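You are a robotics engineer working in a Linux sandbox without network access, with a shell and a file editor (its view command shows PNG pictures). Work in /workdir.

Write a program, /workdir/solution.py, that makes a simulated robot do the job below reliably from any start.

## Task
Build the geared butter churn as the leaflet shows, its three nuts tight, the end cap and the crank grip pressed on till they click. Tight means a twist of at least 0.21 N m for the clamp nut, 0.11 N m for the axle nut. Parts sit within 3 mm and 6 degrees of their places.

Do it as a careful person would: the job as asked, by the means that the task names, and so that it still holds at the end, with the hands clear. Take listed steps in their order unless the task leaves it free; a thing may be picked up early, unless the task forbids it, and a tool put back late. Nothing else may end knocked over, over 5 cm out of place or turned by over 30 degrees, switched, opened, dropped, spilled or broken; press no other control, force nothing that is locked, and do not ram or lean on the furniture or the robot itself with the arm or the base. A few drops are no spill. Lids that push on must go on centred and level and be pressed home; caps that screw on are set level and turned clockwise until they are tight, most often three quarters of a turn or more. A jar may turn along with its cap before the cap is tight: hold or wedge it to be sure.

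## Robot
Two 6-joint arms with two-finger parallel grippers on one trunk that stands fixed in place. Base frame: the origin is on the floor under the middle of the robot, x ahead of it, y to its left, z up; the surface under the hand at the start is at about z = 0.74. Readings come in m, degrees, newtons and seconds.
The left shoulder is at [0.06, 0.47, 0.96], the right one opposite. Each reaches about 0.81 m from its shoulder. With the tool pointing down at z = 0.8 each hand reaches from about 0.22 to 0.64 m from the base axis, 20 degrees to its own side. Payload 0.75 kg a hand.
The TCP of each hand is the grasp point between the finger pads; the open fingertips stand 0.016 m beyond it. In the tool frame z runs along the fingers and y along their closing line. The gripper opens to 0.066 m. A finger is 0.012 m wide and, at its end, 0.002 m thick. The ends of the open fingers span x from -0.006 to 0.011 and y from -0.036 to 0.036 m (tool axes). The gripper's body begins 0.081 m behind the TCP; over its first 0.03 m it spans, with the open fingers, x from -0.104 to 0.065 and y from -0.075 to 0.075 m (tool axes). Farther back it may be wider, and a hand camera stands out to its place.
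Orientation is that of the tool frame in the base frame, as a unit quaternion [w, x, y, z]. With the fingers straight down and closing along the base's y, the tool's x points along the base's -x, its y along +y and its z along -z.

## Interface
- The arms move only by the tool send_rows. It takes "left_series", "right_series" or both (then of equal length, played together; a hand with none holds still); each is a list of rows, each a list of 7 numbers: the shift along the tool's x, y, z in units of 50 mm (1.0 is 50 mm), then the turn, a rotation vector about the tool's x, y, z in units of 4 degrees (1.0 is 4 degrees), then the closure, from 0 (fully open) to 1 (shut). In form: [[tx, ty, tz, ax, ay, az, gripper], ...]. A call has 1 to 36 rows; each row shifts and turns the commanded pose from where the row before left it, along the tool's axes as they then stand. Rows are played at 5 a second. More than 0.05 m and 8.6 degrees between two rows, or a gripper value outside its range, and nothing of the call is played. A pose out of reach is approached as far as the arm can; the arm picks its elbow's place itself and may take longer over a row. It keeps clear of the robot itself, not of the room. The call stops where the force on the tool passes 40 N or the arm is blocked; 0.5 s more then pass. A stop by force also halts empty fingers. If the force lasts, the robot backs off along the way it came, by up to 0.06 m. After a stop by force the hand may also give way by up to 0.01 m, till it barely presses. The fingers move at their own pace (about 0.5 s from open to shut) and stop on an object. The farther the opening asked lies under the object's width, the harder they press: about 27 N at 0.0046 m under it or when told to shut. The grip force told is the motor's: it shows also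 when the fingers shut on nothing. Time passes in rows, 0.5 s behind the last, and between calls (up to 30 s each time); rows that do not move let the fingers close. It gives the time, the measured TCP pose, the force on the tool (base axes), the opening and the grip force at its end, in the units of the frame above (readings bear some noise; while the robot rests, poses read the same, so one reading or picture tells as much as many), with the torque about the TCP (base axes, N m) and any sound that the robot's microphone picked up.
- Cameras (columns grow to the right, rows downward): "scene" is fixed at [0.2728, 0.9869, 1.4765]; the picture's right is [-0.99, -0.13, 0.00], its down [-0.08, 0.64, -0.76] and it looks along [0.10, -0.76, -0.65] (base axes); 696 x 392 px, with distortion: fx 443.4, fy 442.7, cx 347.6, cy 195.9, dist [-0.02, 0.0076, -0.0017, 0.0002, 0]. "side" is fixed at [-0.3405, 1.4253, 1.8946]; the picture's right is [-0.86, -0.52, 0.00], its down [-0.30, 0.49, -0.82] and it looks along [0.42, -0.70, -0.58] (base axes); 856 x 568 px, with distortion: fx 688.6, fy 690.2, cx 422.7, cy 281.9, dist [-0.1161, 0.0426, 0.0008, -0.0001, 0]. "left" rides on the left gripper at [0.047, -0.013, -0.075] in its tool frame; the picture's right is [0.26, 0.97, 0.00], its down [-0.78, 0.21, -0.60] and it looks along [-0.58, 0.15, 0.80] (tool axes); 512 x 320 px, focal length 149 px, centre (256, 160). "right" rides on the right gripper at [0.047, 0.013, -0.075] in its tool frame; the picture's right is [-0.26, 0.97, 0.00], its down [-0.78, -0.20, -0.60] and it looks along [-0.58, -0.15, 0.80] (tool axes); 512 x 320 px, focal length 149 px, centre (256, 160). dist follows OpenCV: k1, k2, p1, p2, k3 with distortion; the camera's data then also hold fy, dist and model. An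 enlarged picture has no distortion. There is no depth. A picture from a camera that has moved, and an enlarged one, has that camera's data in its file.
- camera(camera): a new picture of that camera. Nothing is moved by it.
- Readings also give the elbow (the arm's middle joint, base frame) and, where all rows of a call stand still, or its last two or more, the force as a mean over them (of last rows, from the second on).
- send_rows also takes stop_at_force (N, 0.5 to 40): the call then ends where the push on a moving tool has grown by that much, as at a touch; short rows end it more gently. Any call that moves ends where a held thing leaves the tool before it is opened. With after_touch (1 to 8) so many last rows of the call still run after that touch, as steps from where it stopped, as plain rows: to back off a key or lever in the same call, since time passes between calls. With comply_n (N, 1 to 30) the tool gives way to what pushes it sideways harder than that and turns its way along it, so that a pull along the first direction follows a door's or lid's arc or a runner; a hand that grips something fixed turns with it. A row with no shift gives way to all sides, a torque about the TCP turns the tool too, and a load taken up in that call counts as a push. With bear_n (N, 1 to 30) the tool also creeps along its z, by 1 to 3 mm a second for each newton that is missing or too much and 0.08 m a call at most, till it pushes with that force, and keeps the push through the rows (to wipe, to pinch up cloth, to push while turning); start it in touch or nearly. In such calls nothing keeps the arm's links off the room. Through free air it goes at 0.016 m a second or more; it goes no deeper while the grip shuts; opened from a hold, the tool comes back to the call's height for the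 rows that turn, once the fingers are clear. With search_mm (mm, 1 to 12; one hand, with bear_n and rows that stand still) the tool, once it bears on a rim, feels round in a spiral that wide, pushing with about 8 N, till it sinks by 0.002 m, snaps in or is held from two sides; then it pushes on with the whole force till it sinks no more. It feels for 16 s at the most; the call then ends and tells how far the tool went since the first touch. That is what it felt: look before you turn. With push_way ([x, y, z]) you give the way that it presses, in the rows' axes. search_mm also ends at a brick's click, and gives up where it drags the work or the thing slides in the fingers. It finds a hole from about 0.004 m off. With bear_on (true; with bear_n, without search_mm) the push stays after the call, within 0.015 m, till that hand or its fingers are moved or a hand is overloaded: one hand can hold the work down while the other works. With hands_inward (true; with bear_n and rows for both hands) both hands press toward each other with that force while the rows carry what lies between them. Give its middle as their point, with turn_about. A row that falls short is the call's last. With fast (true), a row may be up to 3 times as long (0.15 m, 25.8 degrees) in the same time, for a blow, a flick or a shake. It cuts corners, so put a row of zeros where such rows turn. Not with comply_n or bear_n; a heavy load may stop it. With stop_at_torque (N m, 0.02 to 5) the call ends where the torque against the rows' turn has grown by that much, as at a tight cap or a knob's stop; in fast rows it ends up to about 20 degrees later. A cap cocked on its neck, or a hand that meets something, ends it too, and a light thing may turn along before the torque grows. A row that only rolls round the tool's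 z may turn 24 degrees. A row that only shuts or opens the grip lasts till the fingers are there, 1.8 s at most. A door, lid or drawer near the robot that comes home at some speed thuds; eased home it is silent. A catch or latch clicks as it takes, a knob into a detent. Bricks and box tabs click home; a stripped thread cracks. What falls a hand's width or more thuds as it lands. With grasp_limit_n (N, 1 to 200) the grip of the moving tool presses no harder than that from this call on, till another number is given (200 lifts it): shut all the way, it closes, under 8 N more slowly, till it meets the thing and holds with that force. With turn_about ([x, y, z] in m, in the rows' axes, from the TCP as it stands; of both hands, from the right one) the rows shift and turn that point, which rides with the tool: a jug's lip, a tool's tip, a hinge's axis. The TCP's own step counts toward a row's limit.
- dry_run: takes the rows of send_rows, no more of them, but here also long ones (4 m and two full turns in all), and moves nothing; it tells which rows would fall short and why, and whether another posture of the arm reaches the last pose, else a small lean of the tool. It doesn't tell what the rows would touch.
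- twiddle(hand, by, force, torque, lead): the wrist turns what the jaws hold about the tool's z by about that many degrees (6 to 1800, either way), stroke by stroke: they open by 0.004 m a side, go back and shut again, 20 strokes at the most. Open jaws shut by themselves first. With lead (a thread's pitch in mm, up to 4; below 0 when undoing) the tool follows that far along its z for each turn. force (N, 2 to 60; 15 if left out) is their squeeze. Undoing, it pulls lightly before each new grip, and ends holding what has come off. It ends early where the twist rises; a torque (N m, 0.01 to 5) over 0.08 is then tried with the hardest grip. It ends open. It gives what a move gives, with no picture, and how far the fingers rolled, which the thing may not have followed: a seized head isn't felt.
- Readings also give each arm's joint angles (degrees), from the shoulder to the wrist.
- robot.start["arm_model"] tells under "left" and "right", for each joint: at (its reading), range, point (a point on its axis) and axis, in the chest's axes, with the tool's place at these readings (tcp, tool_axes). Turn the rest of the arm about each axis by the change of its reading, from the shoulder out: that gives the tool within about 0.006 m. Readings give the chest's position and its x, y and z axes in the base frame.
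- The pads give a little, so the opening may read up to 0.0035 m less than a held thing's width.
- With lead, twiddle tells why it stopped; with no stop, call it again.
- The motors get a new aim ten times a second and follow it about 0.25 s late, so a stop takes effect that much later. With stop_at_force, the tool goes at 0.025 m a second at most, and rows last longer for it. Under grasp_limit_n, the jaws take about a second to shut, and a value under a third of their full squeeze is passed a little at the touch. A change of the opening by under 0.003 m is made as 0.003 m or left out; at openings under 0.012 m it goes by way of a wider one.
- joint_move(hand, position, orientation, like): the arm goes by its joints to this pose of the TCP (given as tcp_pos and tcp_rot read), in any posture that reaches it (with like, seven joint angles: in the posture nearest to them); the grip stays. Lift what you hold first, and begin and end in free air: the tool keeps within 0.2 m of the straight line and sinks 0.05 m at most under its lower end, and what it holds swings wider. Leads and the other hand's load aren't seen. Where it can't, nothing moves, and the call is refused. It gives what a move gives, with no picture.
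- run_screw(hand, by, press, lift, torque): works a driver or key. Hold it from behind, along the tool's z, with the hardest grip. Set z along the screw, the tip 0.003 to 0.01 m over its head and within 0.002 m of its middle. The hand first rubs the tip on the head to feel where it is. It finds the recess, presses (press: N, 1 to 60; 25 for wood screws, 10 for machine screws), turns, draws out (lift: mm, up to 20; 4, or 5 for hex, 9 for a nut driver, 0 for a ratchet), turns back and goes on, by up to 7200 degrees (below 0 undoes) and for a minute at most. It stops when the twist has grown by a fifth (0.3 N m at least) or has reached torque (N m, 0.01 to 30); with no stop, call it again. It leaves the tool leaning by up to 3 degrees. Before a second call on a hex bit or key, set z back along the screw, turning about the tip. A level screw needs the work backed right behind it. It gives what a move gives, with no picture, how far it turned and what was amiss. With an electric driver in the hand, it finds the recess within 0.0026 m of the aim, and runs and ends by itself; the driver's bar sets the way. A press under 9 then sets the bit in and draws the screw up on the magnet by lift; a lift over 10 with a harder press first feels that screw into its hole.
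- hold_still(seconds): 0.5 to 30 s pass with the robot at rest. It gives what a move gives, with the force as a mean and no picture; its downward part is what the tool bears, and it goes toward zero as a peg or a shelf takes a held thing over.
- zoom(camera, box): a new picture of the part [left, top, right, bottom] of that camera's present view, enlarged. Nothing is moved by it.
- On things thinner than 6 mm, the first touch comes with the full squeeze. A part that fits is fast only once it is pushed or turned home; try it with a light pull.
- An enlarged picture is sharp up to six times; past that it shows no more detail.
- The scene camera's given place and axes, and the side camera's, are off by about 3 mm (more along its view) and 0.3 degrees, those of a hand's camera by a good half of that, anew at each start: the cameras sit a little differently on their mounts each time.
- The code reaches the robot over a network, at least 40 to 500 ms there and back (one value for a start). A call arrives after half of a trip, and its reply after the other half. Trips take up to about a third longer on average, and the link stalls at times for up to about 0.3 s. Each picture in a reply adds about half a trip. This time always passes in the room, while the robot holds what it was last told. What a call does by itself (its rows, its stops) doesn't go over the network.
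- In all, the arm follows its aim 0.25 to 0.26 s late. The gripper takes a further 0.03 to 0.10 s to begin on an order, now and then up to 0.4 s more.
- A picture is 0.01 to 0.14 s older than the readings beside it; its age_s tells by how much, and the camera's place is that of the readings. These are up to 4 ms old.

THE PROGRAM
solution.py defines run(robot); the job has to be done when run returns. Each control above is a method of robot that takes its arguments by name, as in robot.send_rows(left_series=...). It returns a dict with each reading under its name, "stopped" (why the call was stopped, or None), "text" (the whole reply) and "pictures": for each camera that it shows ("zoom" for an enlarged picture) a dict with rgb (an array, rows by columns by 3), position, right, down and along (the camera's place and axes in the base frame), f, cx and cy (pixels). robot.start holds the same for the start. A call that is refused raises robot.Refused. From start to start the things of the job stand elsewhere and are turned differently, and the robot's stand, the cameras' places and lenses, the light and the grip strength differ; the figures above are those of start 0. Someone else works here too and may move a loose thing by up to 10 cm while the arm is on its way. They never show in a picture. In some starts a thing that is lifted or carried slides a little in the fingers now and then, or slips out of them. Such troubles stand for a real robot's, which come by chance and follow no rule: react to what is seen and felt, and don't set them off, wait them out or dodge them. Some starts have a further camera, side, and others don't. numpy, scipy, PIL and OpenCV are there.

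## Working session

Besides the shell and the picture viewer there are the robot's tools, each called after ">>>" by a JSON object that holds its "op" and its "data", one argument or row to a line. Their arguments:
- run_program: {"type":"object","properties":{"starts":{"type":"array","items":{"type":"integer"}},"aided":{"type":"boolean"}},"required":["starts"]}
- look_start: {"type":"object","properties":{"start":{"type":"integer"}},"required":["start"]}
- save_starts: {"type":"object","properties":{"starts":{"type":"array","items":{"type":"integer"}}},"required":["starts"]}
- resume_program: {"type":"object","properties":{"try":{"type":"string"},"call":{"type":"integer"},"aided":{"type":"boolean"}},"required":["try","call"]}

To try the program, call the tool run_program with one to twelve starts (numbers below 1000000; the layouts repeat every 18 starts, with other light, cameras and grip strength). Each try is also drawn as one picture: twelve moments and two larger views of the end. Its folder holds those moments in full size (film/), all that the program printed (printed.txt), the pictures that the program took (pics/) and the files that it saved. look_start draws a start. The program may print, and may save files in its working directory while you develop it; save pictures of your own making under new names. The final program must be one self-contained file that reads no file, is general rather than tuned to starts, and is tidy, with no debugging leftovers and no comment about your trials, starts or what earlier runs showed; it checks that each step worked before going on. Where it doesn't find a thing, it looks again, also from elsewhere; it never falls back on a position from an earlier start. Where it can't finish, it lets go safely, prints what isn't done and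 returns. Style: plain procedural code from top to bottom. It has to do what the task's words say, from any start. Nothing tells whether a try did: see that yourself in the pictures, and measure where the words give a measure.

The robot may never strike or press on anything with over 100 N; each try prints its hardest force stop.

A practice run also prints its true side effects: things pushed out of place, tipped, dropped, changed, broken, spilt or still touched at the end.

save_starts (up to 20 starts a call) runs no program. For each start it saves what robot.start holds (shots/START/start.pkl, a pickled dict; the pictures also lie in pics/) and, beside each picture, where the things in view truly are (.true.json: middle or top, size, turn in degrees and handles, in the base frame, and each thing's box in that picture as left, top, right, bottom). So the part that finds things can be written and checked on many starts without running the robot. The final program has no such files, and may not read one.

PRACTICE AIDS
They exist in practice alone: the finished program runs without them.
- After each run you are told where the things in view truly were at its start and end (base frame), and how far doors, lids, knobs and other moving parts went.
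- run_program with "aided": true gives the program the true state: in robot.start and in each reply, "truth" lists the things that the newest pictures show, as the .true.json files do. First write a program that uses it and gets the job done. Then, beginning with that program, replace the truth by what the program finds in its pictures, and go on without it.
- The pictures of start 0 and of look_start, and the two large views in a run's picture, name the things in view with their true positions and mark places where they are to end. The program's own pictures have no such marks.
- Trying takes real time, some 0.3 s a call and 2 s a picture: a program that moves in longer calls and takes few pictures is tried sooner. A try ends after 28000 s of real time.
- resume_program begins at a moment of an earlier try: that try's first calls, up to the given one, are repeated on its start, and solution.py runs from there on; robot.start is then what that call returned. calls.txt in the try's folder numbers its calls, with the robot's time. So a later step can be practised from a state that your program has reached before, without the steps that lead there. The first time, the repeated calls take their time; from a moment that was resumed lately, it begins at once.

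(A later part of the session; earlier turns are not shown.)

```bash
cd /workdir; cat src/j_mount.py src/k_main.py
```

```text
# ---------------------------------------------------------------- fitting parts together

SEATED = spread_of(0.7, 0.4, 2, 0.5)
SPUN = spread_of(0.02, 0.02, 3)
STIFFNESS = np.array([0.75, 4.3, 4.3, 0.18, 0.65, 0.18])
TRIES = ((0, 0, 0), (0, 0, 1), (1, 0, -1), (-1, 0, 2), (0, 1, -2), (0, -1, 3), (1.4, 1.4, -3), (-1.4, -1.4, 4), (1.4, -1.4, -4), (-1.4, 1.4, 5))
WRIGGLES = {"jar": 2, "seal ring": 2, "gear plate": 0.7, "paddle": 8, "large gear": 6}
LANDMARKS = {"paddle": ("stand",), "seal ring": ("stand",), "gear plate": ("paddle",), "clamp nut": ("gear plate",),
             "bush": ("paddle",), "small gear": ("bush", "gear plate"), "end cap": ("small gear", "gear plate"),
             "large gear": ("small gear",), "axle nut": ("large gear",), "crank grip": ("gear plate",)}


def fetch(robot, part):
    """Get the part into the left hand, by way of better places if need be. Gives the yaw planned for it on its seat."""
    for count in range(4):
        plan = plan_mount(part, 90 if count > 1 else 38 if part == "jar" else 20)
        if plan and (plan[0] < 4 or count > 1) or not relocate(robot, part):
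            break
    plan = plan or plan_mount(part)
    if not plan:
        raise Setback(f"the {part} can't be taken in a way that lets it be fitted")
    take(robot, "left", part, plan[1])
    return plan[2]


def over_seat(part, seat, height):
    """The tool's pose that holds the part so many mm over its seat."""
    return tool_for(part, world(SEATS[part][0]) @ seat @ shift(z=height * MM))


def off_seat(part):
    """Where the part is from its seat, in mm."""
    return (inverse(world(SEATS[part][0])) @ world(part))[:3, 3] / MM - SEATS[part][1]


def height_over(part):
    return off_seat(part)[2]


def seat_under(part):
    return seat_of(part, heading((inverse(world(SEATS[part][0])) @ world(part))[:3, 0]))


def look_over(robot, part):
    """See the held part and what it is to go on."""
    see_held(robot, "left", part)
    if part in ("axle nut", "crank grip"):
        loosen("large gear", SPUN)
    return [look(robot, "left", name) for name in LANDMARKS.get(kind(part), ()) + (SEATS[part][0],)]


def meshing(yaw):
    """The large gear's yaw on the plate, near the given one, that puts its teeth into the small gear's gaps."""
    small = heading((inverse(world("gear plate")) @ world("small gear"))[:3, 0])
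    return yaw + wrap(-90 + 180 / 28 - (small - 90) * 12 / 28 - yaw, 360 / 28)


def bear(robot, poses, point, force):
    """Take the left tool through the poses while it pushes straight down at the point, which rides with it."""
    tool, axes, points = chain(ARM["left"]["joints"] + ARM["left"]["errors"])
    lead = np.cross(axes, carry(tool, point) - points) @ (-force * UP) / STIFFNESS
    return play(robot, "left", [within_reach("left", T) + lead for T in poses], False)["stopped"]


def relax(robot, hand):
    play(robot, hand, [ARM[hand]["joints"]], False)


def wriggle(robot, part, seat, force):
    """Push the held part down and twist it to and fro. Gives how far it sank."""
    height, twist = height_over(part), WRIGGLES.get(part, 14)
    poses = [over_seat(part, seat @ frame(about_z(twist * k)), height - 0.5) for k in (0, 0.5, 1, 0.5, 0, -0.5, -1, -0.5, 0)]
    bear(robot, poses, POSE[part][:3, 3], force)
    return height - height_over(part)


def lower(robot, part, seat, top):
    """Let the held part down from this height as far as it goes."""
    _, _, _, entry, rest = SEATS[part]
    for aim in np.r_[np.arange(top - 2, rest - 1, -5), rest - 2.5]:
        if aim < height_over(part) and play(robot, "left", glide("left", over_seat(part, seat, aim), POSE[part][:3, 3]), False)["stopped"]:
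            return
        if height_over(part) > max(aim + 4, rest + 1) and wriggle(robot, part, seat, 6) < 1.2:
            if height_over(part) > entry - 3 or height_over(part) < rest + 1.5 or wriggle(robot, part, seat, 11) < 1.2:
                return


def insert(robot, part, yaw):
    """Bring the held part over its seat and lower it there. Where it catches, lift it, look and try a little aside."""
    _, _, clear, entry, rest = SEATS[part]
    seat = seat_of(part, yaw)
    above = over_seat(part, seat, clear + 20)
    travel(robot, "left", shift(*unit(above[:3, 0] * (-1, -1, 0)) * (0.02 if RADIUS[kind(part)] < 0.04 else 0)) @ above)
    if not any(look_over(robot, part)):
        forget("stand")
        raise Setback(f"the place for the {part} isn't seen")
    settle(robot, "left", over_seat(part, seat, clear + 12), 1.5 * MM, POSE[part][:3, 3])
    height = entry
    for x, y, twist in TRIES:
        look_over(robot, part)
        seat = seat_of(part, {"small gear": yaw + 9 * twist, "large gear": meshing(yaw) + 1.4 * twist}.get(part, yaw))
        seat = shift(x * MM, y * MM) @ seat if height > entry - 6 else seat
        settle(robot, "left", over_seat(part, seat, height + 4), 0.6 * MM, POSE[part][:3, 3])
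        lower(robot, part, seat, height)
        height = height_over(part)
        if height < rest + 2:
            return
        if part in ("small gear", "large gear"):
            loosen("paddle", SPUN)
        play(robot, "left", glide("left", raised(world("left"), 0.005)), False)
    raise Setback(f"the {part} doesn't go on")


def let_go(robot, part):
    """Leave the held part on its seat, and see how it sits."""
    relax(robot, "left")
    put(part, SEATS[part][0], raised(seat_under(part), SEATS[part][4] * MM), SEATED)
    release(robot, "left")
    inspect(robot, part)


def inspect(robot, part):
    """Look at a part on the churn, from other sides too if need be. If it isn't seen there, it counts as lost."""
    jump, top = spread_of(1.5, 3, 5, 3), carry(world(part), (0, 0, HEIGHT[kind(part)]))
    if look(robot, "left", part, jump):
        return
    set_opening(robot, "left", FULL_OPENING)
    for side in (0, 80, -80):
        yaw = heading(top - ARM["left"]["shoulder"][:3, 3]) + side
        travel(robot, "left", frame(about_z(yaw) @ DOWN, np.r_[top[:2] - about_z(yaw)[:2, 0] * 0.015, max(top[2] + 0.06, 0.96)]))
        look(robot, "left", "stand")
        if look(robot, "left", part, jump) or look(robot, "left", part, 9 * jump):
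            return
    forget(part)


def on_seat(part):
    """Whether the part is on its seat, or for a nut at least on its thread."""
    off = off_seat(part)
    return PARENT[part] == SEATS[part][0] and norm(off[:2]) < 2.4 and -2.8 < off[2] < SEATS[part][4] + 2.4 \
        and angle_between(POSE[part][:3, 2], UP) < (10 if "nut" in part else 4.5)


def confirm(part):
    if not on_seat(part):
        raise Setback(f"the {part} doesn't sit as it should")


def mount(robot, part):
    if not on_seat(part):
        insert(robot, part, fetch(robot, part))
        let_go(robot, part)
        confirm(part)


# ---------------------------------------------------------------- pressing on

CLICKED = set()


def clicked(part, since):
    if any("snap" in sound or "click" in sound for sound in HEARD[since:]):
        CLICKED.add(part)
    return part in CLICKED


def press_with_fingertips(robot, part):
    """Shut the fingers and push on the part's top, harder and harder till it clicks."""
    since, tip = len(HEARD), np.array([3.6, 0, 16]) * MM
    R = about_z(heading(-world("left")[:3, 0])) @ DOWN

    def touching(height):
        return frame(R, carry(world(part), (0, 0, HEIGHT[part] + height)) - R @ tip)

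    travel(robot, "left", touching(0.03))
    look(robot, "left", part, spread_of(1.5, 2, 2, 1))
    set_opening(robot, "left", 0)
    settle(robot, "left", touching(0.005), 0.6 * MM, tip)
    play(robot, "left", glide("left", touching(-0.002), tip), False)
    for force in (8, 13, 18, 23, 27, 31, 35, 38):
        sunk = (touching(0) - world("left"))[2, 3]
        if clicked(part, since) or sunk > 0.007 or bear(robot, [touching(-sunk)] * 2, tip, force):
            break
    clicked(part, since)
    relax(robot, "left")
    play(robot, "left", line("left", world("left"), raised(world("left"), 0.035), 0.008), False)
    set_opening(robot, "left", 0.04)
    inspect(robot, part)


def press_on(robot, part):
    if not on_seat(part):
        CLICKED.discard(part)
        yaw, since = fetch(robot, part), len(HEARD)
        insert(robot, part, yaw)
        for force in (8, 11, 14, 17):
            if not clicked(part, since) and height_over(part) > -2:
                bear(robot, [over_seat(part, seat_under(part), 0)] * 2, POSE[part][:3, 3], force)
        clicked(part, since)
        let_go(robot, part)
        confirm(part)
    if part not in CLICKED:
        press_with_fingertips(robot, part)
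        confirm(part)
    if part not in CLICKED:
        raise Setback(f"the {part} doesn't click")
    if part == "end cap":
        loosen("paddle", 4 * SPUN)
        look(robot, "left", "small gear")


# ---------------------------------------------------------------- screwing

# For each kind of nut: its thread's pitch (mm), the twist at which it is tight (N m), the twist that a degree
# more may add by then, and the squeeze (N) to begin tightening with.
THREADS = {"clamp nut": (1.25, 0.21, 0.03, 30), "axle nut": (1.0, 0.11, 0.08, 17)}
STROKE = 150


def open_around(robot, part):
    set_opening(robot, "left", (HOLDS[kind(part)][1] + 9) * MM)


def on_nut(part, yaw):
    nut = world(PARENT[part]) @ standing(*POSE[part][:3, 3])
    return nut @ tool_on((0, 0, 4 * MM), yaw - heading(nut[:3, 0]), 0, 1.0)


def grip_nut(robot, part, start, squeeze):
    """Open, roll the wrist to its start, centre on the nut and grip it."""
    open_around(robot, part)
    yaw = heading(world(part)[:3, 3] - ARM["left"]["shoulder"][:3, 3]) - start
    if norm((world(part) - world("left"))[:2, 3]) > 0.008:
        travel(robot, "left", raised(on_nut(part, yaw), 0.03))
        look(robot, "left", "gear plate")
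    roll(robot, "left", start - ARM["left"]["joints"][5])
    loosen(part, spread_of(0.05, 0.1, 1, 0.5))
    if not look(robot, "left", part, spread_of(1.5, 3, 1, 2)):
        release(robot, "left")
        inspect(robot, part)
        raise Setback(f"the {part} isn't seen on its thread")
    if (world("left") - on_nut(part, yaw))[2, 3] > 0.012:
        settle(robot, "left", raised(on_nut(part, heading(-world("left")[:3, 0])), 0.012), 1.0 * MM)
        look(robot, "left", part)
    settle(robot, "left", on_nut(part, heading(-world("left")[:3, 0])), 0.8 * MM)
    set_opening(robot, "left", 0, grasp_limit_n=squeeze)


def run_down(robot, part, height):
    """Turn the nut with a light grip till it is so many mm over its seat, or meets the seat."""
    for _ in range(16):
        grip_nut(robot, part, -STROKE, 10)
        before, pitch = ARM["left"]["joints"][5], THREADS[kind(part)][0]
        wanted = np.clip((height_over(part) - height) / pitch * 360, 10, STROKE - before)
        stopped = roll(robot, "left", wanted, stop_at_torque=0.09)["stopped"]
        POSE[part] = raised(POSE[part], (before - ARM["left"]["joints"][5]) / 360 * pitch * MM)
        if height_over(part) < height + 0.3 or stopped and height_over(part) < 2.5:
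            return
    release(robot, "left")
    raise Setback(f"the {part} doesn't run down its thread")


def start_nut(robot, part, height):
    """Put the nut on and run it most of the way down. One clamp nut alone on its seat would lever the plate up."""
    mount(robot, part)
    run_down(robot, part, height)
    release(robot, "left")


def twist_reading(robot, degrees):
    reply = roll(robot, "left", degrees)
    return float(np.array(reply["left_torque"]) @ -world("left")[:3, 2])


def tighten(robot, part):
    """Turn the nut in small steps till the twist, less what the idle wrist reads, is well over what is asked."""
    _, needed, rise, squeeze = THREADS[kind(part)]
    mount(robot, part)
    run_down(robot, part, -2.5)
    open_around(robot, part)
    roll(robot, "left", -90 - ARM["left"]["joints"][5])
    idle = np.mean([twist_reading(robot, 3) for _ in range(9)][1:])
    for count in range(8):
        grip_nut(robot, part, -70, squeeze + 5 * count)
        twists, goal, end = [0.5 * needed] * 2, max(1.4 - 0.08 * count, 1.15) * needed + 0.02, 20
        while ARM["left"]["joints"][5] < end and np.mean(twists[-2:]) < goal:
            twists.append(twist_reading(robot, np.clip((goal - max(twists[-2:])) / rise, 0.8, 7)) - idle)
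            end = 140 if np.mean(twists[-4:]) < 0.6 * needed else min(end, ARM["left"]["joints"][5] + 45)
        relax(robot, "left")
        if np.mean(twists[-2:]) >= goal:
            release(robot, "left")
            inspect(robot, part)
            if on_seat(part) and height_over(part) < 3:
                return
            raise Setback(f"the {part} binds before its seat")
    release(robot, "left")
    raise Setback(f"the {part} doesn't get tight")


# ---------------------------------------------------------------- the job

STEPS = (
    ("the stand within reach", bring_stand),
    ("the jar in the stand", mount, "jar"),
    ("the paddle in the jar", mount, "paddle"),
    ("the seal ring on the jar", mount, "seal ring"),
    ("the gear plate on the rods", mount, "gear plate"),
    ("the first clamp nut on its rod", start_nut, "clamp nut 1", 2.5),
    ("the second clamp nut on its rod", start_nut, "clamp nut 2", 1.2),
    ("the first clamp nut tight", tighten, "clamp nut 1"),
    ("the second clamp nut tight", tighten, "clamp nut 2"),
    ("the bush in the plate", mount, "bush"),
    ("the small gear on the shaft", mount, "small gear"),
    ("the end cap clicked on", press_on, "end cap"),
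    ("the large gear on the axle", mount, "large gear"),
    ("the axle nut on and tight", tighten, "axle nut"),
    ("the crank grip clicked on", press_on, "crank grip"),
)


def rise(robot, hand, height):
    for _ in range(3):
        if world(hand)[2, 3] < height - 0.01:
            play(robot, hand, line(hand, world(hand), raised(world(hand), height - world(hand)[2, 3]), 0.01), False)


def free_hand(robot, hand):
    """Put down what the hand holds, or account for what it has lost, and leave it open above the work."""
    part = held_by(hand)
    set_opening(robot, hand, 0 if part else min(ARM[hand]["opening"] + 0.012, FULL_OPENING))
    if part and not gripping(hand, part):
        over = hand == "left" and norm(off_seat(part)[:2]) < 25
        forget(part)
        set_opening(robot, hand, 0.03)
        rise(robot, hand, min(world(hand)[2, 3] + 0.05, 1.0))
        if over:
            put(part, SEATS[part][0], raised(seat_under(part), SEATS[part][4] * MM), SEATED)
            inspect(robot, part)
    elif part:
        over = norm(off_seat(part)[:2]) < 25
        rise(robot, hand, world(hand)[2, 3] + (max(SEATS[part][2] + 12 - height_over(part), 0) * MM if over else 0.02))
        look(robot, hand, part, 4 * SLID)
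        if not relocate(robot, part):
            raise Setback(f"there is no place to put the {part} down")
    rise(robot, hand, 0.97)


def recover(robot):
    for hand in HANDS:
        free_hand(robot, hand)
    search(robot)


def persevere(robot, step, *arguments):
    """Do the step. After a setback free the hands, find what is lost and try again. Says whether it got done."""
    for count in range(8):
        try:
            if count:
                recover(robot)
            step(robot, *arguments)
            return True
        except (Setback, robot.Refused) as setback:
            print("Setback:", setback)
    return False


def withdraw(robot):
    for hand in HANDS:
        persevere(robot, free_hand, hand)
        persevere(robot, park, hand)


def run(robot):
    begin(robot.start)
    done = 0
    if persevere(robot, search, 2):
        while done < len(STEPS) and persevere(robot, *STEPS[done][1:]):
            done += 1
    withdraw(robot)
    for step in STEPS[done:]:
        print("Not done:", step[0])
```

```bash
cd /workdir; cat src/d_belief.py src/e_move.py
```

```text
# ---------------------------------------------------------------- the arms' geometry (degrees, from the shoulder)

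HANDS = ("left", "right")
SIDE = {"left": 1, "right": -1}
UPPER_ARM, FOREARM, HAND_LENGTH = np.array([0.05955, 0, 0.3]), 0.3, 0.2
LOWEST = np.array([-120, -90, 36, -100, 15, -168])
HIGHEST = np.array([120, 68, 170, 100, 122, 168])


def chain(q):
    """The tool's pose, and each joint's axis with a point on it."""
    upper = about_z(q[0]) @ about_y(q[1])
    fore = upper @ about_y(q[2])
    rolled = fore @ about_z(q[3])
    tool = rolled @ about_y(q[4]) @ about_z(q[5])
    elbow = upper @ UPPER_ARM
    wrist = elbow + fore[:, 2] * FOREARM
    axes = np.array([UP, upper[:, 1], upper[:, 1], fore[:, 2], rolled[:, 1], tool[:, 2]])
    return frame(tool, wrist + tool[:, 2] * HAND_LENGTH), axes, np.array([0 * UP, 0 * UP, elbow, wrist, wrist, wrist])


def angles(T):
    """The joint angles for a tool pose, elbow up; the arm stretches toward a pose that is too far."""
    wrist, upper = T[:3, 3] - HAND_LENGTH * T[:3, 2], norm(UPPER_ARM)
    bend = np.arccos(np.clip((wrist @ wrist - upper ** 2 - FOREARM ** 2) / (2 * upper * FOREARM), -1, 1))
    lean = np.arctan2(norm(wrist[:2]), wrist[2]) - np.arctan2(FOREARM * np.sin(bend), upper + FOREARM * np.cos(bend))
    kink = np.arctan2(UPPER_ARM[0], UPPER_ARM[2])
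    M = (about_z(heading(wrist)) @ about_y(np.degrees(lean + bend))).T @ T[:3, :3]
    return np.degrees([np.arctan2(wrist[1], wrist[0]), lean - kink, bend + kink,
                       np.arctan2(M[1, 2], M[0, 2]), np.arccos(np.clip(M[2, 2], -1, 1)), np.arctan2(M[2, 1], -M[2, 0])])


def allowed(q):
    return bool((q > LOWEST).all() and (q < HIGHEST).all())


# ---------------------------------------------------------------- what the robot believes
# Arms, cameras and parts form one tree of frames. Each frame has six unknowns (for a flange, the errors of the
# joint readings), all share one covariance, and every fitted picture is a Kalman update of them all.

PARTS = ("stand", "jar", "paddle", "seal ring", "gear plate", "clamp nut 1", "clamp nut 2", "bush", "small gear",
         "end cap", "large gear", "axle nut", "crank grip")
FRAMES = PARTS + ("leaflet", "scene", "side") + tuple(h + k for h in HANDS for k in (" shoulder", " flange", "", " camera"))
SLOT = {name: slice(6 * k, 6 * k + 6) for k, name in enumerate(FRAMES)}
DOUBT = np.zeros((6 * len(FRAMES),) * 2)
PARENT, POSE, ARM, LOST = {}, {}, {}, set()
FLEX = spread_of(1.0, 0.25)


def kind(part):
    return part.rstrip(" 12")


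def put(name, parent, pose, spread):
    """Believe afresh that the frame has this pose in its parent's axes (None: the base frame)."""
    PARENT[name], POSE[name] = parent, pose
    DOUBT[SLOT[name]] = DOUBT[:, SLOT[name]] = 0
    DOUBT[SLOT[name], SLOT[name]] = spread
    LOST.discard(name)


def forget(name):
    put(name, None, world(name), 0)
    LOST.add(name)


def loosen(name, spread):
    DOUBT[SLOT[name], SLOT[name]] += spread


def world(name):
    return np.eye(4) if name is None else world(PARENT[name]) @ POSE[name]


def lineage(name):
    return [] if name is None else [name] + lineage(PARENT[name])


def set_joints(hand, q):
    """Take new joint readings. The flex that was seen in one posture fades as the arm leaves it."""
    arm = ARM[hand]
    kept = np.exp(-norm(q - arm["joints"]) / 70)
    DOUBT[SLOT[hand]] *= kept
    DOUBT[:, SLOT[hand]] *= kept
    loosen(hand, FLEX * (1 - kept ** 2))
    POSE[hand] = nudge(np.eye(4), kept * gap(np.eye(4), POSE[hand]))
    arm["joints"] = q
    POSE[hand + " flange"] = chain(q + arm["errors"])[0]


def joints_for(hand, T):
    """What the joints will read when the tool truly has this pose."""
    return angles(inverse(world(hand + " shoulder")) @ T @ inverse(POSE[hand])) - ARM[hand]["errors"]


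def sway(name, point):
    """How the unknowns move a point that rides with the frame, and turn it."""
    H = np.zeros((6, len(DOUBT)))
    for link in lineage(name):
        above = world(PARENT[link])
        if link.endswith("flange"):
            arm = ARM[link.split()[0]]
            _, axes, points = chain(arm["joints"] + arm["errors"])
            axes = axes @ above[:3, :3].T
            H[:, SLOT[link]] = np.c_[np.cross(axes, point - carry(above, points)), axes].T
        else:
            axes = above[:3, :3].T
            H[:, SLOT[link]] = np.block([[axes, 0 * axes], [np.cross(axes, point - carry(above, POSE[link][:3, 3])), axes]]).T
    return H


def sway_between(name, other):
    point = world(name)[:3, 3]
    return sway(name, point) - sway(other, point)


def doubt_between(name, other):
    H = sway_between(name, other)
    return H @ DOUBT @ H.T + spread_of(0.02, 0.01)


def learn(name, camera, found, floor):
    """Update the belief with a fit that was made from it. floor: the covariance that no picture can beat."""
    H, before = sway_between(name, camera), doubt_between(name, camera)
    damping = np.linalg.inv(np.eye(6) + found["information"] @ floor)
    blend = np.linalg.inv(np.eye(6) + damping @ found["information"] @ before) @ damping
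    trusted = before @ blend @ (np.linalg.inv(before) + found["information"]) @ gap(world(name), found["pose"])
    seen = inverse(world(camera)) @ nudge(world(name), trusted)
    gain = DOUBT @ H.T @ np.linalg.inv(before)
    for _ in range(3):
        step = gain @ gap(world(name), world(camera) @ seen)
        for link in POSE:
            if link.endswith("flange"):
                arm = ARM[link.split()[0]]
                arm["errors"] = arm["errors"] + np.degrees(step[SLOT[link]])
                POSE[link] = chain(arm["joints"] + arm["errors"])[0]
            else:
                POSE[link] = nudge(POSE[link], step[SLOT[link]])
    shrunk = DOUBT - DOUBT @ H.T @ blend @ found["information"] @ H @ DOUBT
    DOUBT[:] = (shrunk + shrunk.T) / 2


# ---------------------------------------------------------------- room around the arm

TABLE = 0.74
FULL_OPENING = 0.066
HAND_BOXES = np.array([[(-33, -75, -122), (33, 75, -81)], [(-112, -25, -150), (0, 25, -81)],
                       [(0, -28, -105), (66, 28, -62)], [(-40, -38, -232), (40, 38, -120)]]) * MM
HAND_CORNERS = np.array([[box[k >> j & 1, j] for j in range(3)] for box in HAND_BOXES for k in range(8)])


def cloud_of(shape, spacing=5 * MM):
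    """Points on the shape's edges, no nearer to each other than they need be."""
    ends = shape["edges"][:, :2]
    counts = (np.linalg.norm(ends[:, 1] - ends[:, 0], axis=1) / spacing).astype(int) + 2
    points = np.concatenate([np.linspace(a, b, n) for (a, b), n in zip(ends, counts)])
    return points[np.unique(np.round(points / spacing), axis=0, return_index=True)[1]]


CLOUDS = {name: cloud_of(shape) for name, shape in SHAPES.items()}
RADIUS = {name: np.hypot(*cloud[:, :2].T).max() for name, cloud in CLOUDS.items()}
HEIGHT = {name: shape["edges"][:, :2, 2].max() for name, shape in SHAPES.items()}
PLATFORM = np.array([(0.17, y, z) for y in np.arange(-0.7, 0.7, 0.015) for z in (0.78, 0.81, 0.835)])


def known_things(without=()):
    return [name for name in POSE if kind(name) in SHAPES and not set(lineage(name)) & (LOST | set(without))]


def obstacles(without=()):
    return np.concatenate([PLATFORM] + [carry(world(name), CLOUDS[kind(name)]) for name in known_things(tuple(without) + HANDS)])


def tool_at(hand, q):
    return world(hand + " shoulder") @ chain(q + ARM[hand]["errors"])[0] @ POSE[hand]


def clearance(hand, q, opening, cloud, load=None):
    """About how far hand, forearm and load keep from the cloud and the table. load: (kind, pose in the hand)."""
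    shoulder = world(hand + " shoulder")
    tool, _, joints = chain(q + ARM[hand]["errors"])
    tool, (elbow, wrist) = shoulder @ tool, carry(shoulder, joints[2:4])
    gaps = [0.06, carry(tool, HAND_CORNERS)[:, 2].min() - TABLE]
    p = carry(inverse(tool), cloud)
    p = p[np.einsum("ij,ij->i", p, p) < 0.27 ** 2]
    if len(p):
        x, y, back = p[:, 0] / MM, (np.abs(p[:, 1]) - opening / 2) / MM, 16 - p[:, 2] / MM
        gaps.append(MM * np.max([-back, back - 97, -26 - x, x - 28, 0.94 * (-1.4 - 0.36 * back - x), 0.96 * (x - 8.7 - 0.29 * back),
                                 -y, y - 28, 0.92 * (y - 2 - 0.44 * back)], axis=0).min())
        gaps += [np.maximum(low - p, p - high).max(1).min() for low, high in HAND_BOXES]
    high = cloud[cloud[:, 2] > min(elbow[2], wrist[2]) - 0.1] - elbow
    if len(high):
        share = np.clip(high @ (wrist - elbow) / FOREARM ** 2, 0, 1)
        gaps.append(np.linalg.norm(high - share[:, None] * (wrist - elbow), axis=1).min() - 0.04)
    if load:
        name, pose = load[0], tool @ load[1]
        p = carry(inverse(pose), cloud)
        gaps.append(np.max([np.hypot(p[:, 0], p[:, 1]) - RADIUS[name], -p[:, 2], p[:, 2] - HEIGHT[name]], axis=0).min())
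        gaps.append(carry(pose, CLOUDS[name])[:, 2].min() - TABLE)
    return min(gaps)


# ---------------------------------------------------------------- moving
# A joint rests off its command by a steady bias and, against its way, by its friction band. Both are added
# to what is sent, and the bias is corrected after each free move.

BAND = np.array([0.25, 0.55, 0.33, 0.08, 0.06, 0.2])
LEAST_STEP = np.array([0.25, 0.2, 0.25, 0, 0, 0])
HEARD = []


class Setback(Exception):
    """A step went wrong in a way that a fresh look and another try may mend."""


def read_pose(reply, hand):
    w, x, y, z = reply[hand + "_tcp_rot"]
    return frame(Rotation.from_quat([x, y, z, w]).as_matrix(), reply[hand + "_tcp_pos"])


def take_readings(reply):
    for hand in HANDS:
        set_joints(hand, angles(inverse(ARM[hand]["shoulder"]) @ read_pose(reply, hand)))
        ARM[hand]["opening"] = reply[hand + "_gripper_width"]
    HEARD.append(reply.get("heard") or "")
    return reply


def take_over(hand):
    """After the robot has moved the arm by itself, its command is where the arm is."""
    ARM[hand]["aim"] = ARM[hand]["joints"]


def row_between(A, B, closure):
    step = inverse(A) @ B
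    return [float(v) for v in np.r_[step[:3, 3] / 0.05, np.degrees(turn_of(step[:3, :3])) / 4, closure]]


def rows_needed(a, b, stride=0.04):
    step = gap(chain(a)[0], chain(b)[0])
    return int(max(norm(step[:3]) / stride, np.degrees(norm(step[3:])) / 7.5, np.abs(a - b).max() / 9)) + 1


def play(robot, hand, goals, free=True, **options):
    """Take the joints through the goals, one to a row. free: nothing is touched, so the bias can be measured."""
    arm, rows = ARM[hand], []
    first, way = arm["joints"], np.zeros(6)
    for before, goal in zip([first] + list(goals), list(goals) + [goals[-1]]):
        step = goal - before
        way = np.where(step * way < 0, step, way + step)
        aim = goal + arm["bias"] + BAND * np.clip(way / 0.2, -1, 1)
        poses = [chain(q)[0] for q in np.linspace(arm["aim"], aim, rows_needed(arm["aim"], aim, 0.047) + 1)]
        rows += [row_between(A, B, arm["closure"]) for A, B in zip(poses, poses[1:])]
        arm["aim"] = aim
    for k in range(0, len(rows), 36):
        reply = take_readings(robot.send_rows(**{hand + "_series": rows[k:k + 36]}, **options))
        if reply["stopped"]:
            take_over(hand)
            return reply
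    if free:
        miss = goals[-1] - arm["joints"]
        trust = np.where((np.abs(goals[-1] - first).max() > 10) | (np.abs(miss) > 0.45), 0.85, 0.45)
        arm["bias"] = np.clip(arm["bias"] + trust * miss, -4, 4)
    return reply


def move(robot, hand, goals):
    reply = play(robot, hand, goals)
    if reply["stopped"]:
        raise Setback(reply["stopped"])


def set_opening(robot, hand, opening, **options):
    ARM[hand]["closure"] = float(np.clip(1 - opening / FULL_OPENING, 0, 1))
    reply = take_readings(robot.send_rows(**{hand + "_series": [[0.0] * 6 + [ARM[hand]["closure"]]] * 2}, **options))
    if reply["stopped"]:
        take_over(hand)
    return reply


def within_reach(hand, T):
    """The joints for the pose, drawn in toward the shoulder as far as is needed."""
    inward = unit((ARM[hand]["shoulder"][:3, 3] - T[:3, 3]) * (1, 1, 0))
    for way in np.arange(0, 0.2, 0.002):
        q = joints_for(hand, shift(*inward * way) @ T)
        if q[2] > LOWEST[2] - 4:
            break
    return q


def line(hand, A, B, stride=0.02):
    step = gap(A, B)
    count = int(max(norm(step[:3]) / stride, np.degrees(norm(step[3:])) / 6)) + 1
    return [within_reach(hand, nudge(A, step * k / count)) for k in range(1, count + 1)]


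def raised(T, height):
    return shift(z=height) @ T


def held_by(hand):
    return next((part for part in PARTS if PARENT[part] == hand), None)


def route(hand, goal):
    """Up, across and down to the goal, no higher than is needed to pass well clear of everything."""
    here, cloud, part = world(hand), obstacles(), held_by(hand)
    load = part and (kind(part), POSE[part])
    choices = []
    for height in np.arange(min(here[2, 3], goal[2, 3]), 1.13, 0.025):
        up = line(hand, here, raised(here, max(height - here[2, 3], 0)), 0.03)
        down = line(hand, goal, raised(goal, max(height - goal[2, 3], 0)), 0.025)[::-1] + [within_reach(hand, goal)]
        count = rows_needed(up[-1], down[0], 0.033)
        across = list(np.linspace(up[-1], down[0], count + 1)[1:])
        room = min(clearance(hand, q, ARM[hand]["opening"], cloud, load) for q in across[:-1] or across)
        choices.append((min(room, 0.024) - 0.01 * height, up + up[-1:] + across + down))
        if room > 0.024:
            break
    return max(choices, key=lambda choice: choice[0])[1]


def travel(robot, hand, goal):
    move(robot, hand, route(hand, goal))


def glide(hand, goal, point=(0, 0, 0), stride=0.012):
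    """A straight way to the pose. Joints that would hardly move stay put, and the wrist brings the point into line."""
    path, q = line(hand, world(hand), goal, stride), ARM[hand]["joints"]
    stay = np.abs(path[-1] - q) < LEAST_STEP
    trim = np.where(stay, q - path[-1], 0)
    _, axes, points = chain(path[-1] + ARM[hand]["errors"])
    arms = carry(inverse(world(hand + " shoulder")) @ goal, point) - points
    J = np.c_[np.cross(axes, arms) / (0.2 * MM, 0.2 * MM, 2 * MM), axes / np.radians([0.3, 0.3, 0.1])].T
    trim[3:] = np.linalg.lstsq(J[:, 3:], -J @ trim, rcond=None)[0]
    return [np.where(stay, q, p + trim) for p in path]


def settle(robot, hand, goal, tolerance=0.6 * MM, point=(0, 0, 0)):
    """Go the short way to the pose, and correct till the point, which rides with the tool, is over its place."""
    for _ in range(5):
        move(robot, hand, glide(hand, goal, point))
        miss = carry(goal, point) - carry(world(hand), point)
        if norm(miss[:2]) < tolerance and abs(miss[2]) < tolerance + 1.0 * MM:
            break


def park(robot, hand):
    rest = frame(about_z(25 * SIDE[hand]) @ DOWN, (0.33, 0.63 * SIDE[hand], 1.03))
    if norm(gap(world(hand), rest)[:3]) > 0.06:
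        travel(robot, hand, rest)


def make_way(robot, hand):
    park(robot, HANDS[hand == "left"])


def roll(robot, hand, degrees, pace=23.5, **options):
    """Turn the last joint alone."""
    arm, count = ARM[hand], int(abs(degrees) / pace) + 1
    rows = [[0.0] * 5 + [float(degrees / count / 4), arm["closure"]]] * count
    arm["aim"] = arm["aim"] + (0, 0, 0, 0, 0, degrees)
    reply = take_readings(robot.send_rows(**{hand + "_series": rows}, **options))
    if reply["stopped"]:
        take_over(hand)
    return reply
```

```bash
cd /workdir; cat src/f_look.py src/g_find.py
```

```text
# ---------------------------------------------------------------- looking

LENS = {}
LEAST_MATCH = {"jar": 0.22}
FLOOR = spread_of(0.12, 0.15)


def eye_of(camera):
    return camera + " camera" if camera in HANDS else camera


def snapshot(robot, camera, box=None):
    if box is None:
        raw = robot.camera(camera=camera)["pictures"][camera]
    else:
        raw = robot.zoom(camera=camera, box=[float(v) for v in box])["pictures"]["zoom"]
    return dict(as_picture(raw), camera=camera, T=world(eye_of(camera)))


def close_up(robot, camera, points, margin):
    """An enlarged picture of the points with so many metres around them."""
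    lens = dict(LENS[camera], T=world(eye_of(camera)))
    size = np.array(lens["rgb"].shape[1::-1], float)
    uv = np.clip(project(lens, points), 0, size)
    border = margin * lens["f"] / norm(points.mean(0) - lens["T"][:3, 3]) + 3
    half = size / 2 * np.clip(((np.ptp(uv, axis=0) + 2 * border) / size).max(), 1 / 6, 1)
    middle = np.clip((uv.min(0) + uv.max(0)) / 2, half, size - half)
    return snapshot(robot, camera, np.r_[middle - half, middle + half] if half[0] < 0.45 * size[0] else None)


def cover_for(name, camera):
    """All the triangles that may stand between the camera and the thing."""
    tris = [carry(world(other), SHAPES[kind(other)]["tris"]) for other in known_things() if other != name]
    if camera in HANDS:
        tris.append(carry(world(camera), fingers_shape(ARM[camera]["opening"] - 0.6 * MM)["tris"] * (1.04, 1, 1) + (0, 0, 0.5 * MM)))
    return np.concatenate(tris + [np.zeros((0, 3, 3))])


def examine(name, pics, extra=0.0):
    """Fit the thing where it is believed to be. The pictures are from one camera that hasn't moved since."""
    camera = pics[0]["camera"]
    for pic in pics:
        pic["T"] = world(eye_of(camera))
    return fit(SHAPES[kind(name)], world(name), pics, doubt_between(name, eye_of(camera)) + extra, cover_for(name, camera))


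def convincing(name, found):
    return found["match"] > LEAST_MATCH.get(name, 0.42) and found["seen"] > 60


def observe(name, pics, jump=None):
    """Learn the thing's place from the pictures. jump: the covariance of a shift that it may have had unseen."""
    found = examine(name, pics)
    if jump is not None:
        axes = np.kron(np.eye(2), world(PARENT[name])[:3, :3])
        farther = examine(name, pics, axes @ jump @ axes.T)
        if convincing(name, farther) and farther["match"] > found["worth"] + 0.06:
            loosen(name, jump)
            found = farther
    if convincing(name, found):
        learn(name, eye_of(pics[0]["camera"]), found, FLOOR)
    return convincing(name, found)


def picture_of(robot, camera, name, jump=None):
    spread = doubt_between(name, eye_of(camera)) + (0 if jump is None else jump)
    return close_up(robot, camera, carry(world(name), CLOUDS[kind(name)]), 2.2 * np.sqrt(np.linalg.eigvalsh(spread[:3, :3]).max()))


def look(robot, camera, name, jump=None):
    return observe(name, [picture_of(robot, camera, name, jump)], jump)


def calibrate_camera(robot, hand):
    """Learn from the fingers' outline how the camera sits on the hand."""
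    for opening in (0.024, FULL_OPENING):
        set_opening(robot, hand, opening)
        pics = [snapshot(robot, hand), snapshot(robot, hand, (164, 80, 348, 195))]
        found = fit(fingers_shape(ARM[hand]["opening"]), world(hand), pics[::-1], doubt_between(hand, eye_of(hand)))
        if found["match"] > 0.4:
            learn(hand, eye_of(hand), found, spread_of(0.15, 0.3))
            ARM[hand]["calibrated"] = True


def begin(start):
    for table in (PARENT, POSE, ARM, LENS):
        table.clear()
    DOUBT[:] = 0
    for name in PARTS + ("leaflet",):
        put(name, None, np.eye(4), 0)
        forget(name)
    for camera, raw in start["pictures"].items():
        LENS[camera] = as_picture(raw)
        if camera not in HANDS:
            put(camera, None, LENS[camera]["T"], spread_of(3, 0.3, rise=6, R=LENS[camera]["T"][:3, :3]))
    chest = frame(np.array(start["chest axes"]).T, start["chest position"])
    for hand in HANDS:
        shoulder = chest @ shift(0.06, 0.47 * SIDE[hand])
        q = angles(inverse(shoulder) @ read_pose(start, hand))
        ARM[hand] = {"shoulder": shoulder, "joints": q, "errors": np.zeros(6), "aim": q, "bias": np.zeros(6),
                     "closure": 0.0, "opening": start[hand + "_gripper_width"], "calibrated": False}
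        put(hand + " shoulder", None, shoulder, spread_of(8, 0.3))
        put(hand + " flange", hand + " shoulder", chain(q)[0], np.diag(np.radians([1.5, 1, 1, 3.5, 2.2, 2.6]) ** 2))
        put(hand, hand + " flange", np.eye(4), FLEX)
        mount = about_z(-14.86 * SIDE[hand]) @ about_y(-36.66) @ about_z(90)
        put(eye_of(hand), hand, frame(mount, (0.047, -0.0126 * SIDE[hand], -0.075)), spread_of(2, 0.25))


# ---------------------------------------------------------------- finding things

CELL = 3 * MM
GROUND = np.stack(np.meshgrid(np.arange(0.18, 0.9, CELL), np.arange(-0.66, 0.8, CELL), [TABLE], indexing="ij"), -1)[:, :, 0]

# For each kind: its colour, and the height and the inner and outer radius of the patch that it makes from above (mm).
PATCHES = {
    "stand": (BLUE, 14, 0, 66),
    "gear plate": (BLUE, 11, 0, 50),
    "seal ring": (ORANGE, 8, 43, 52),
    "large gear": (RED, 8, 0, 34),
    "paddle": (WOOD, 35, 0, 34),
    "bush": (GREEN, 11, 0, 12),
    "end cap": (RED, 8, 0, 8),
    "clamp nut": (BRASS, 11, 0, 14),
    "crank grip": (WOOD, 11, 0, 14),
    "axle nut": (BLACK, 11, 0, 12),
    "small gear": (WHITE, 6, 0, 18),
    "jar": (GLASS, 50, 0, 48),
}


def ramp(values, low, high):
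    return np.clip((values - low) / (high - low), 0, 1).astype(np.float32)


def blotted(pic, tris):
    """The pixels that the triangles cover."""
    mask = np.zeros(pic["rgb"].shape[:2], np.uint8)
    tris = tris[((tris - pic["T"][:3, 3]) @ pic["T"][:3, 2]).min(1) > 0.003]
    for corners in np.clip(project(pic, tris.reshape(-1, 3)), -5000, 5000).reshape(-1, 3, 2):
        cv2.fillConvexPoly(mask, np.round(corners).astype(np.int32), 1)
    return mask


def from_above(pic, image, height=0.0):
    """The image laid out over the table at this height; zero where the picture doesn't reach."""
    points = GROUND.reshape(-1, 3) + UP * height
    return (sample(image, project(pic, points)).T * in_view(pic, points)).T.reshape(GROUND.shape[:2] + image.shape[2:])


def tones_of(pic):
    """Brightness, redness and blueness against the table top around each pixel."""
    tones = cv2.transform(np.log(cv2.GaussianBlur(pic["rgb"].astype(np.float32), (0, 0), 0.6) + 14), TONES)
    top = from_above(pic, tones)[20:200, 80:-80].reshape(-1, 3)
    top = np.median(top[top[:, 0] >= np.percentile(top[:, 0], 95) - 0.6], axis=0) if top.any() else tones.mean((0, 1))
    soft = cv2.blur(tones, (5, 5)) - top
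    bare = ((np.linalg.norm(soft[:, :, 1:], axis=2) < 0.1) & (soft[:, :, 0] > -0.6)).astype(np.float32)[:, :, None]
    spread = [cv2.blur(cv2.blur(image, (71, 71)), (71, 71)) for image in ((tones - top) * bare, bare.repeat(3, 2))]
    return (tones - top - spread[0] / (spread[1] + 0.02)).astype(np.float32)


def coloured(tones, colour):
    """How much each pixel looks like the colour."""
    bright, tint = tones[..., 0], tones[..., 1:]
    grey = ramp(np.linalg.norm(tint, axis=-1), 0.45, 0.25)
    if colour == BLACK:
        return ramp(bright, -0.25, -0.55) * ramp(np.linalg.norm(tint - (0, 0.15), axis=-1), 0.55, 0.35)
    if colour == WHITE:
        return ramp(np.abs(bright + 0.02), 0.04, 0.14) * ramp(bright, -0.9, -0.5) * grey
    if colour == GLASS:
        return ramp(-tint[..., 0], -0.02, 0.09) * ramp(bright, -0.5, -0.3) * grey
    size, way = norm(TINTS[colour]), unit(TINTS[colour])
    along, across = tint @ way, np.abs(tint @ (way[::-1] * (1, -1)))
    return ramp(along / size, 0.2, 0.55) * ramp(across / (np.abs(along) + 0.15), 0.5, 0.25) * ramp(along / size, 3, 2)


def ring_mean(image, inner, outer):
    steps = np.arange(-int(outer * MM / CELL) - 1, int(outer * MM / CELL) + 2) * CELL / MM
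    radius = np.hypot(*np.meshgrid(steps, steps))
    kernel = ramp(radius, outer + 1.5, outer - 1.5) * (radius >= inner)
    return cv2.filter2D(image, -1, kernel / kernel.sum(), borderType=cv2.BORDER_CONSTANT)


def hints(pic, tones, free, name):
    """The likeliest few (score, point) for a patch like the part's on the table, among the free pixels."""
    colour, height, inner, outer = PATCHES[name]
    bare = ramp(np.linalg.norm(tones[..., 1:], axis=-1), 0.2, 0.1) * ramp(tones[..., 0], -0.6, -0.35)
    own = coloured(tones, colour)
    patch, around, bare = np.moveaxis(from_above(pic, np.dstack([own * free, own, bare]), height * MM), 2, 0)
    rim = (1.25 * outer + 6, 1.25 * outer + 20)
    score = (ring_mean(patch, inner, outer) - ring_mean(around, *rim)) * ramp(ring_mean(bare, *rim), 0.1, 0.7)
    found = []
    while len(found) < 4 and score.max() > 0.15:
        best = np.unravel_index(np.argmax(score), score.shape)
        found.append((float(score[best]), GROUND[best] + UP * height * MM))
        score[np.linalg.norm(GROUND - GROUND[best], axis=2) < (outer + 12) * MM] = 0
    return found


def on_table(part, pose):
    """The pose with the part's lowest point on the table."""
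    return raised(pose, TABLE - carry(pose, CLOUDS[kind(part)])[:, 2].min())


def postures(part, point):
    """Poses of the part around the point: those that it is laid out in, and those that it may fall into."""
    name = kind(part)
    yaws = {"stand": range(-80, 100, 20), "gear plate": range(0, 360, 20), "paddle": range(0, 90, 22)}.get(name, (0,))
    erect = [about_z(heading(POSE[part][:3, 0]) + yaw) for yaw in yaws]
    lying = [about_z(yaw) @ about_y(87 if name == "crank grip" else 90) @ about_z(45) for yaw in range(0, 360, 20)]
    fallen = [R @ about_x(180) for R in erect] * (name != "paddle") + lying * bool(RADIUS[name] < 1.2 * HEIGHT[name])
    groups = (lying + erect, fallen[:1]) if name == "crank grip" else (erect, fallen * (name != "stand"))
    return [[on_table(name, frame(R, point - R[:, 2] * HEIGHT[name] * (0.25 if name == "paddle" else 0.5))) for R in group] for group in groups]


def only(shape, chosen):
    return dict(shape, strength=1.0 * chosen)


# For parts that look nearly alike in several poses: the edges that tell these apart, and the changes between them.
TELLTALES = {
    "large gear": (only(SHAPES["large gear"], SHAPES["large gear"]["colour"] == STEEL), [standing(0, 0, 0, k * 360 / 28) for k in range(28)]),
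    "small gear": (only(SHAPES["small gear"], np.abs(SHAPES["small gear"]["edges"][:, 0, :2]).max(1) < 4 * MM),
                   [standing(0, 0, 0, yaw) for yaw in (0, 30, 60)]),
}


def tell_apart(name, pic):
    """Choose among the poses that look alike. Says whether the one that was believed stands."""
    if name not in TELLTALES:
        return True
    shape, changes = TELLTALES[name]
    pic["T"], cover = world(eye_of(pic["camera"])), cover_for(name, pic["camera"])
    worths = [refine(shape, world(name) @ T, [pic], spread_of(0.3, 0.3), world(name) @ T, cover, (2, 1.5))["worth"] for T in changes]
    best = int(np.argmax(worths)) * (max(worths) > worths[0] + 0.08)
    POSE[name] = POSE[name] @ changes[best]
    return best == 0


def identify(robot, camera, part, point):
    """Take a close look at a hint, and learn the part's pose if it is there."""
    name, eye = kind(part), eye_of(camera)
    usual, fallen = postures(part, point)
    loose = spread_of(60, 1.5 if name == "crank grip" else 0.05, 9, 0.5 if name == "crank grip" else 0.1)
    put(part, None, usual[0], loose)
    ray, slack = unit(point - world(eye)[:3, 3]), (1.5 + 0.2 * PATCHES[name][3]) * MM
    sighted = np.kron(np.diag([1, 0]), np.eye(3) - np.outer(ray, ray)) / slack ** 2
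    spread = np.linalg.inv(np.linalg.inv(doubt_between(part, eye)) + sighted)
    pic = close_up(robot, camera, np.concatenate([carry(pose, CLOUDS[name]) for pose in usual]), 2 * slack)
    cover, fits = cover_for(part, camera), []
    for poses, penalty in ((usual, 0), (fallen, 0.1)):
        if not any(found["match"] > 0.7 for _, _, found in fits):
            found = [fit(SHAPES[name], pose, [pic], spread, cover, 1 + (len(poses) < 3)) for pose in poses]
            fits += [(f["worth"] - penalty, pose, f) for f, pose in zip(found, poses)]
    worth, POSE[part], found = max(fits, key=lambda f: f[0])
    if worth < LEAST_MATCH.get(name, 0.42) + 0.08 or found["seen"] < 60:
        forget(part)
        return False
    learn(part, eye, found, FLOOR)
    tell_apart(part, pic)
    return True


def find_leaflet(pic, tones):
    """The easel faces the robot, and its board is the one large field of fine print."""
    bright = tones[:, :, 0]
    contrast = np.sqrt(np.maximum(cv2.blur(bright ** 2, (9, 9)) - cv2.blur(bright, (9, 9)) ** 2, 0))
    busy = ramp(contrast, 0.05, 0.15) * ramp(cv2.dilate(bright, np.ones((9, 9))), -0.4, -0.15)
    u, v = np.meshgrid(np.linspace(-1.25, 1.25, 11), np.linspace(-1.25, 1.25, 9))
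    points = np.stack([210 * u, 75 * v - 18, 131 * v + 134], -1).reshape(-1, 3) * MM
    reach = np.maximum(np.abs(u), np.abs(v)).ravel()
    weights = (reach < 0.95) / (reach < 0.95).sum() - (reach > 1.2) / (reach > 1.2).sum()
    poses = [standing(x, y, TABLE, yaw) for x in np.arange(0.55, 1.0, 0.03) for y in np.arange(-0.6, 0.61, 0.03) for yaw in range(-120, -55, 10)]
    spots = np.concatenate([carry(pose, points) for pose in poses])
    scores = (sample(busy, project(pic, spots)) * in_view(pic, spots)).reshape(len(poses), -1) @ weights
    eye = eye_of(pic["camera"])
    put("leaflet", None, poses[np.argmax(scores)], spread_of(20, 0.05, 5, 0.5))
    found = examine("leaflet", [pic])
    if scores.max() > 0.25 and found["match"] > 0.5:
        learn("leaflet", eye, found, spread_of(3, 1))
    else:
        forget("leaflet")


def missing():
    return sorted((part for part in PARTS if part in LOST), key=lambda part: list(PATCHES).index(kind(part)))


def scan(robot, camera):
    """Look through the camera for all that hasn't been found."""
    pic = snapshot(robot, camera)
    tones = tones_of(pic)
    if "leaflet" in LOST:
        find_leaflet(pic, tones)
    for part in missing():
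        pic["T"] = world(eye_of(camera))
        free = 1 - cv2.dilate(blotted(pic, cover_for(part, camera)), np.ones((5, 5))).astype(np.float32)
        any(identify(robot, camera, part, point) for _, point in hints(pic, tones, free, kind(part)))


STATIONS = (("left", 0.34, 0.33), ("right", 0.34, -0.12), ("left", 0.36, 0.08), ("left", 0.34, 0.6), ("right", 0.34, -0.38),
            ("left", 0.5, 0.38), ("right", 0.48, -0.1), ("left", 0.24, 0.2), ("right", 0.3, 0.1), ("left", 0.48, 0.15))


def visit(robot, hand, x, y):
    """Hold the hand's camera high over a place, and square it with the things that are known there."""
    make_way(robot, hand)
    yaw = heading((x, y) - ARM[hand]["shoulder"][:2, 3]) / 2
    travel(robot, hand, frame(about_z(yaw) @ about_y(-20) @ DOWN, (x, y, 1.06)))
    if not ARM[hand]["calibrated"]:
        calibrate_camera(robot, hand)
    set_opening(robot, hand, FULL_OPENING)
    lens = dict(LENS[hand], T=world(eye_of(hand)))
    ranked = sorted((name for name in known_things() if name in PARTS), key=lambda name: list(PATCHES).index(kind(name)))
    for name in ranked:
        spot = world(name)[:3, 3]
        if in_view(lens, spot, 25)[0] and project(lens, spot)[0, 1] < 175 and norm(spot - lens["T"][:3, 3]) < 0.62:
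            look(robot, hand, name)


def search(robot, least=0):
    """Look from one place after another till everything is found, and from so many places at least."""
    for count, (hand, x, y) in enumerate(STATIONS):
        for camera in LENS:
            if missing() and camera not in HANDS:
                scan(robot, camera)
        if not missing() and count >= least:
            return
        visit(robot, hand, x, y)
        scan(robot, hand)
    if missing():
        raise Setback(f"the {missing()[0]} isn't to be seen")
```

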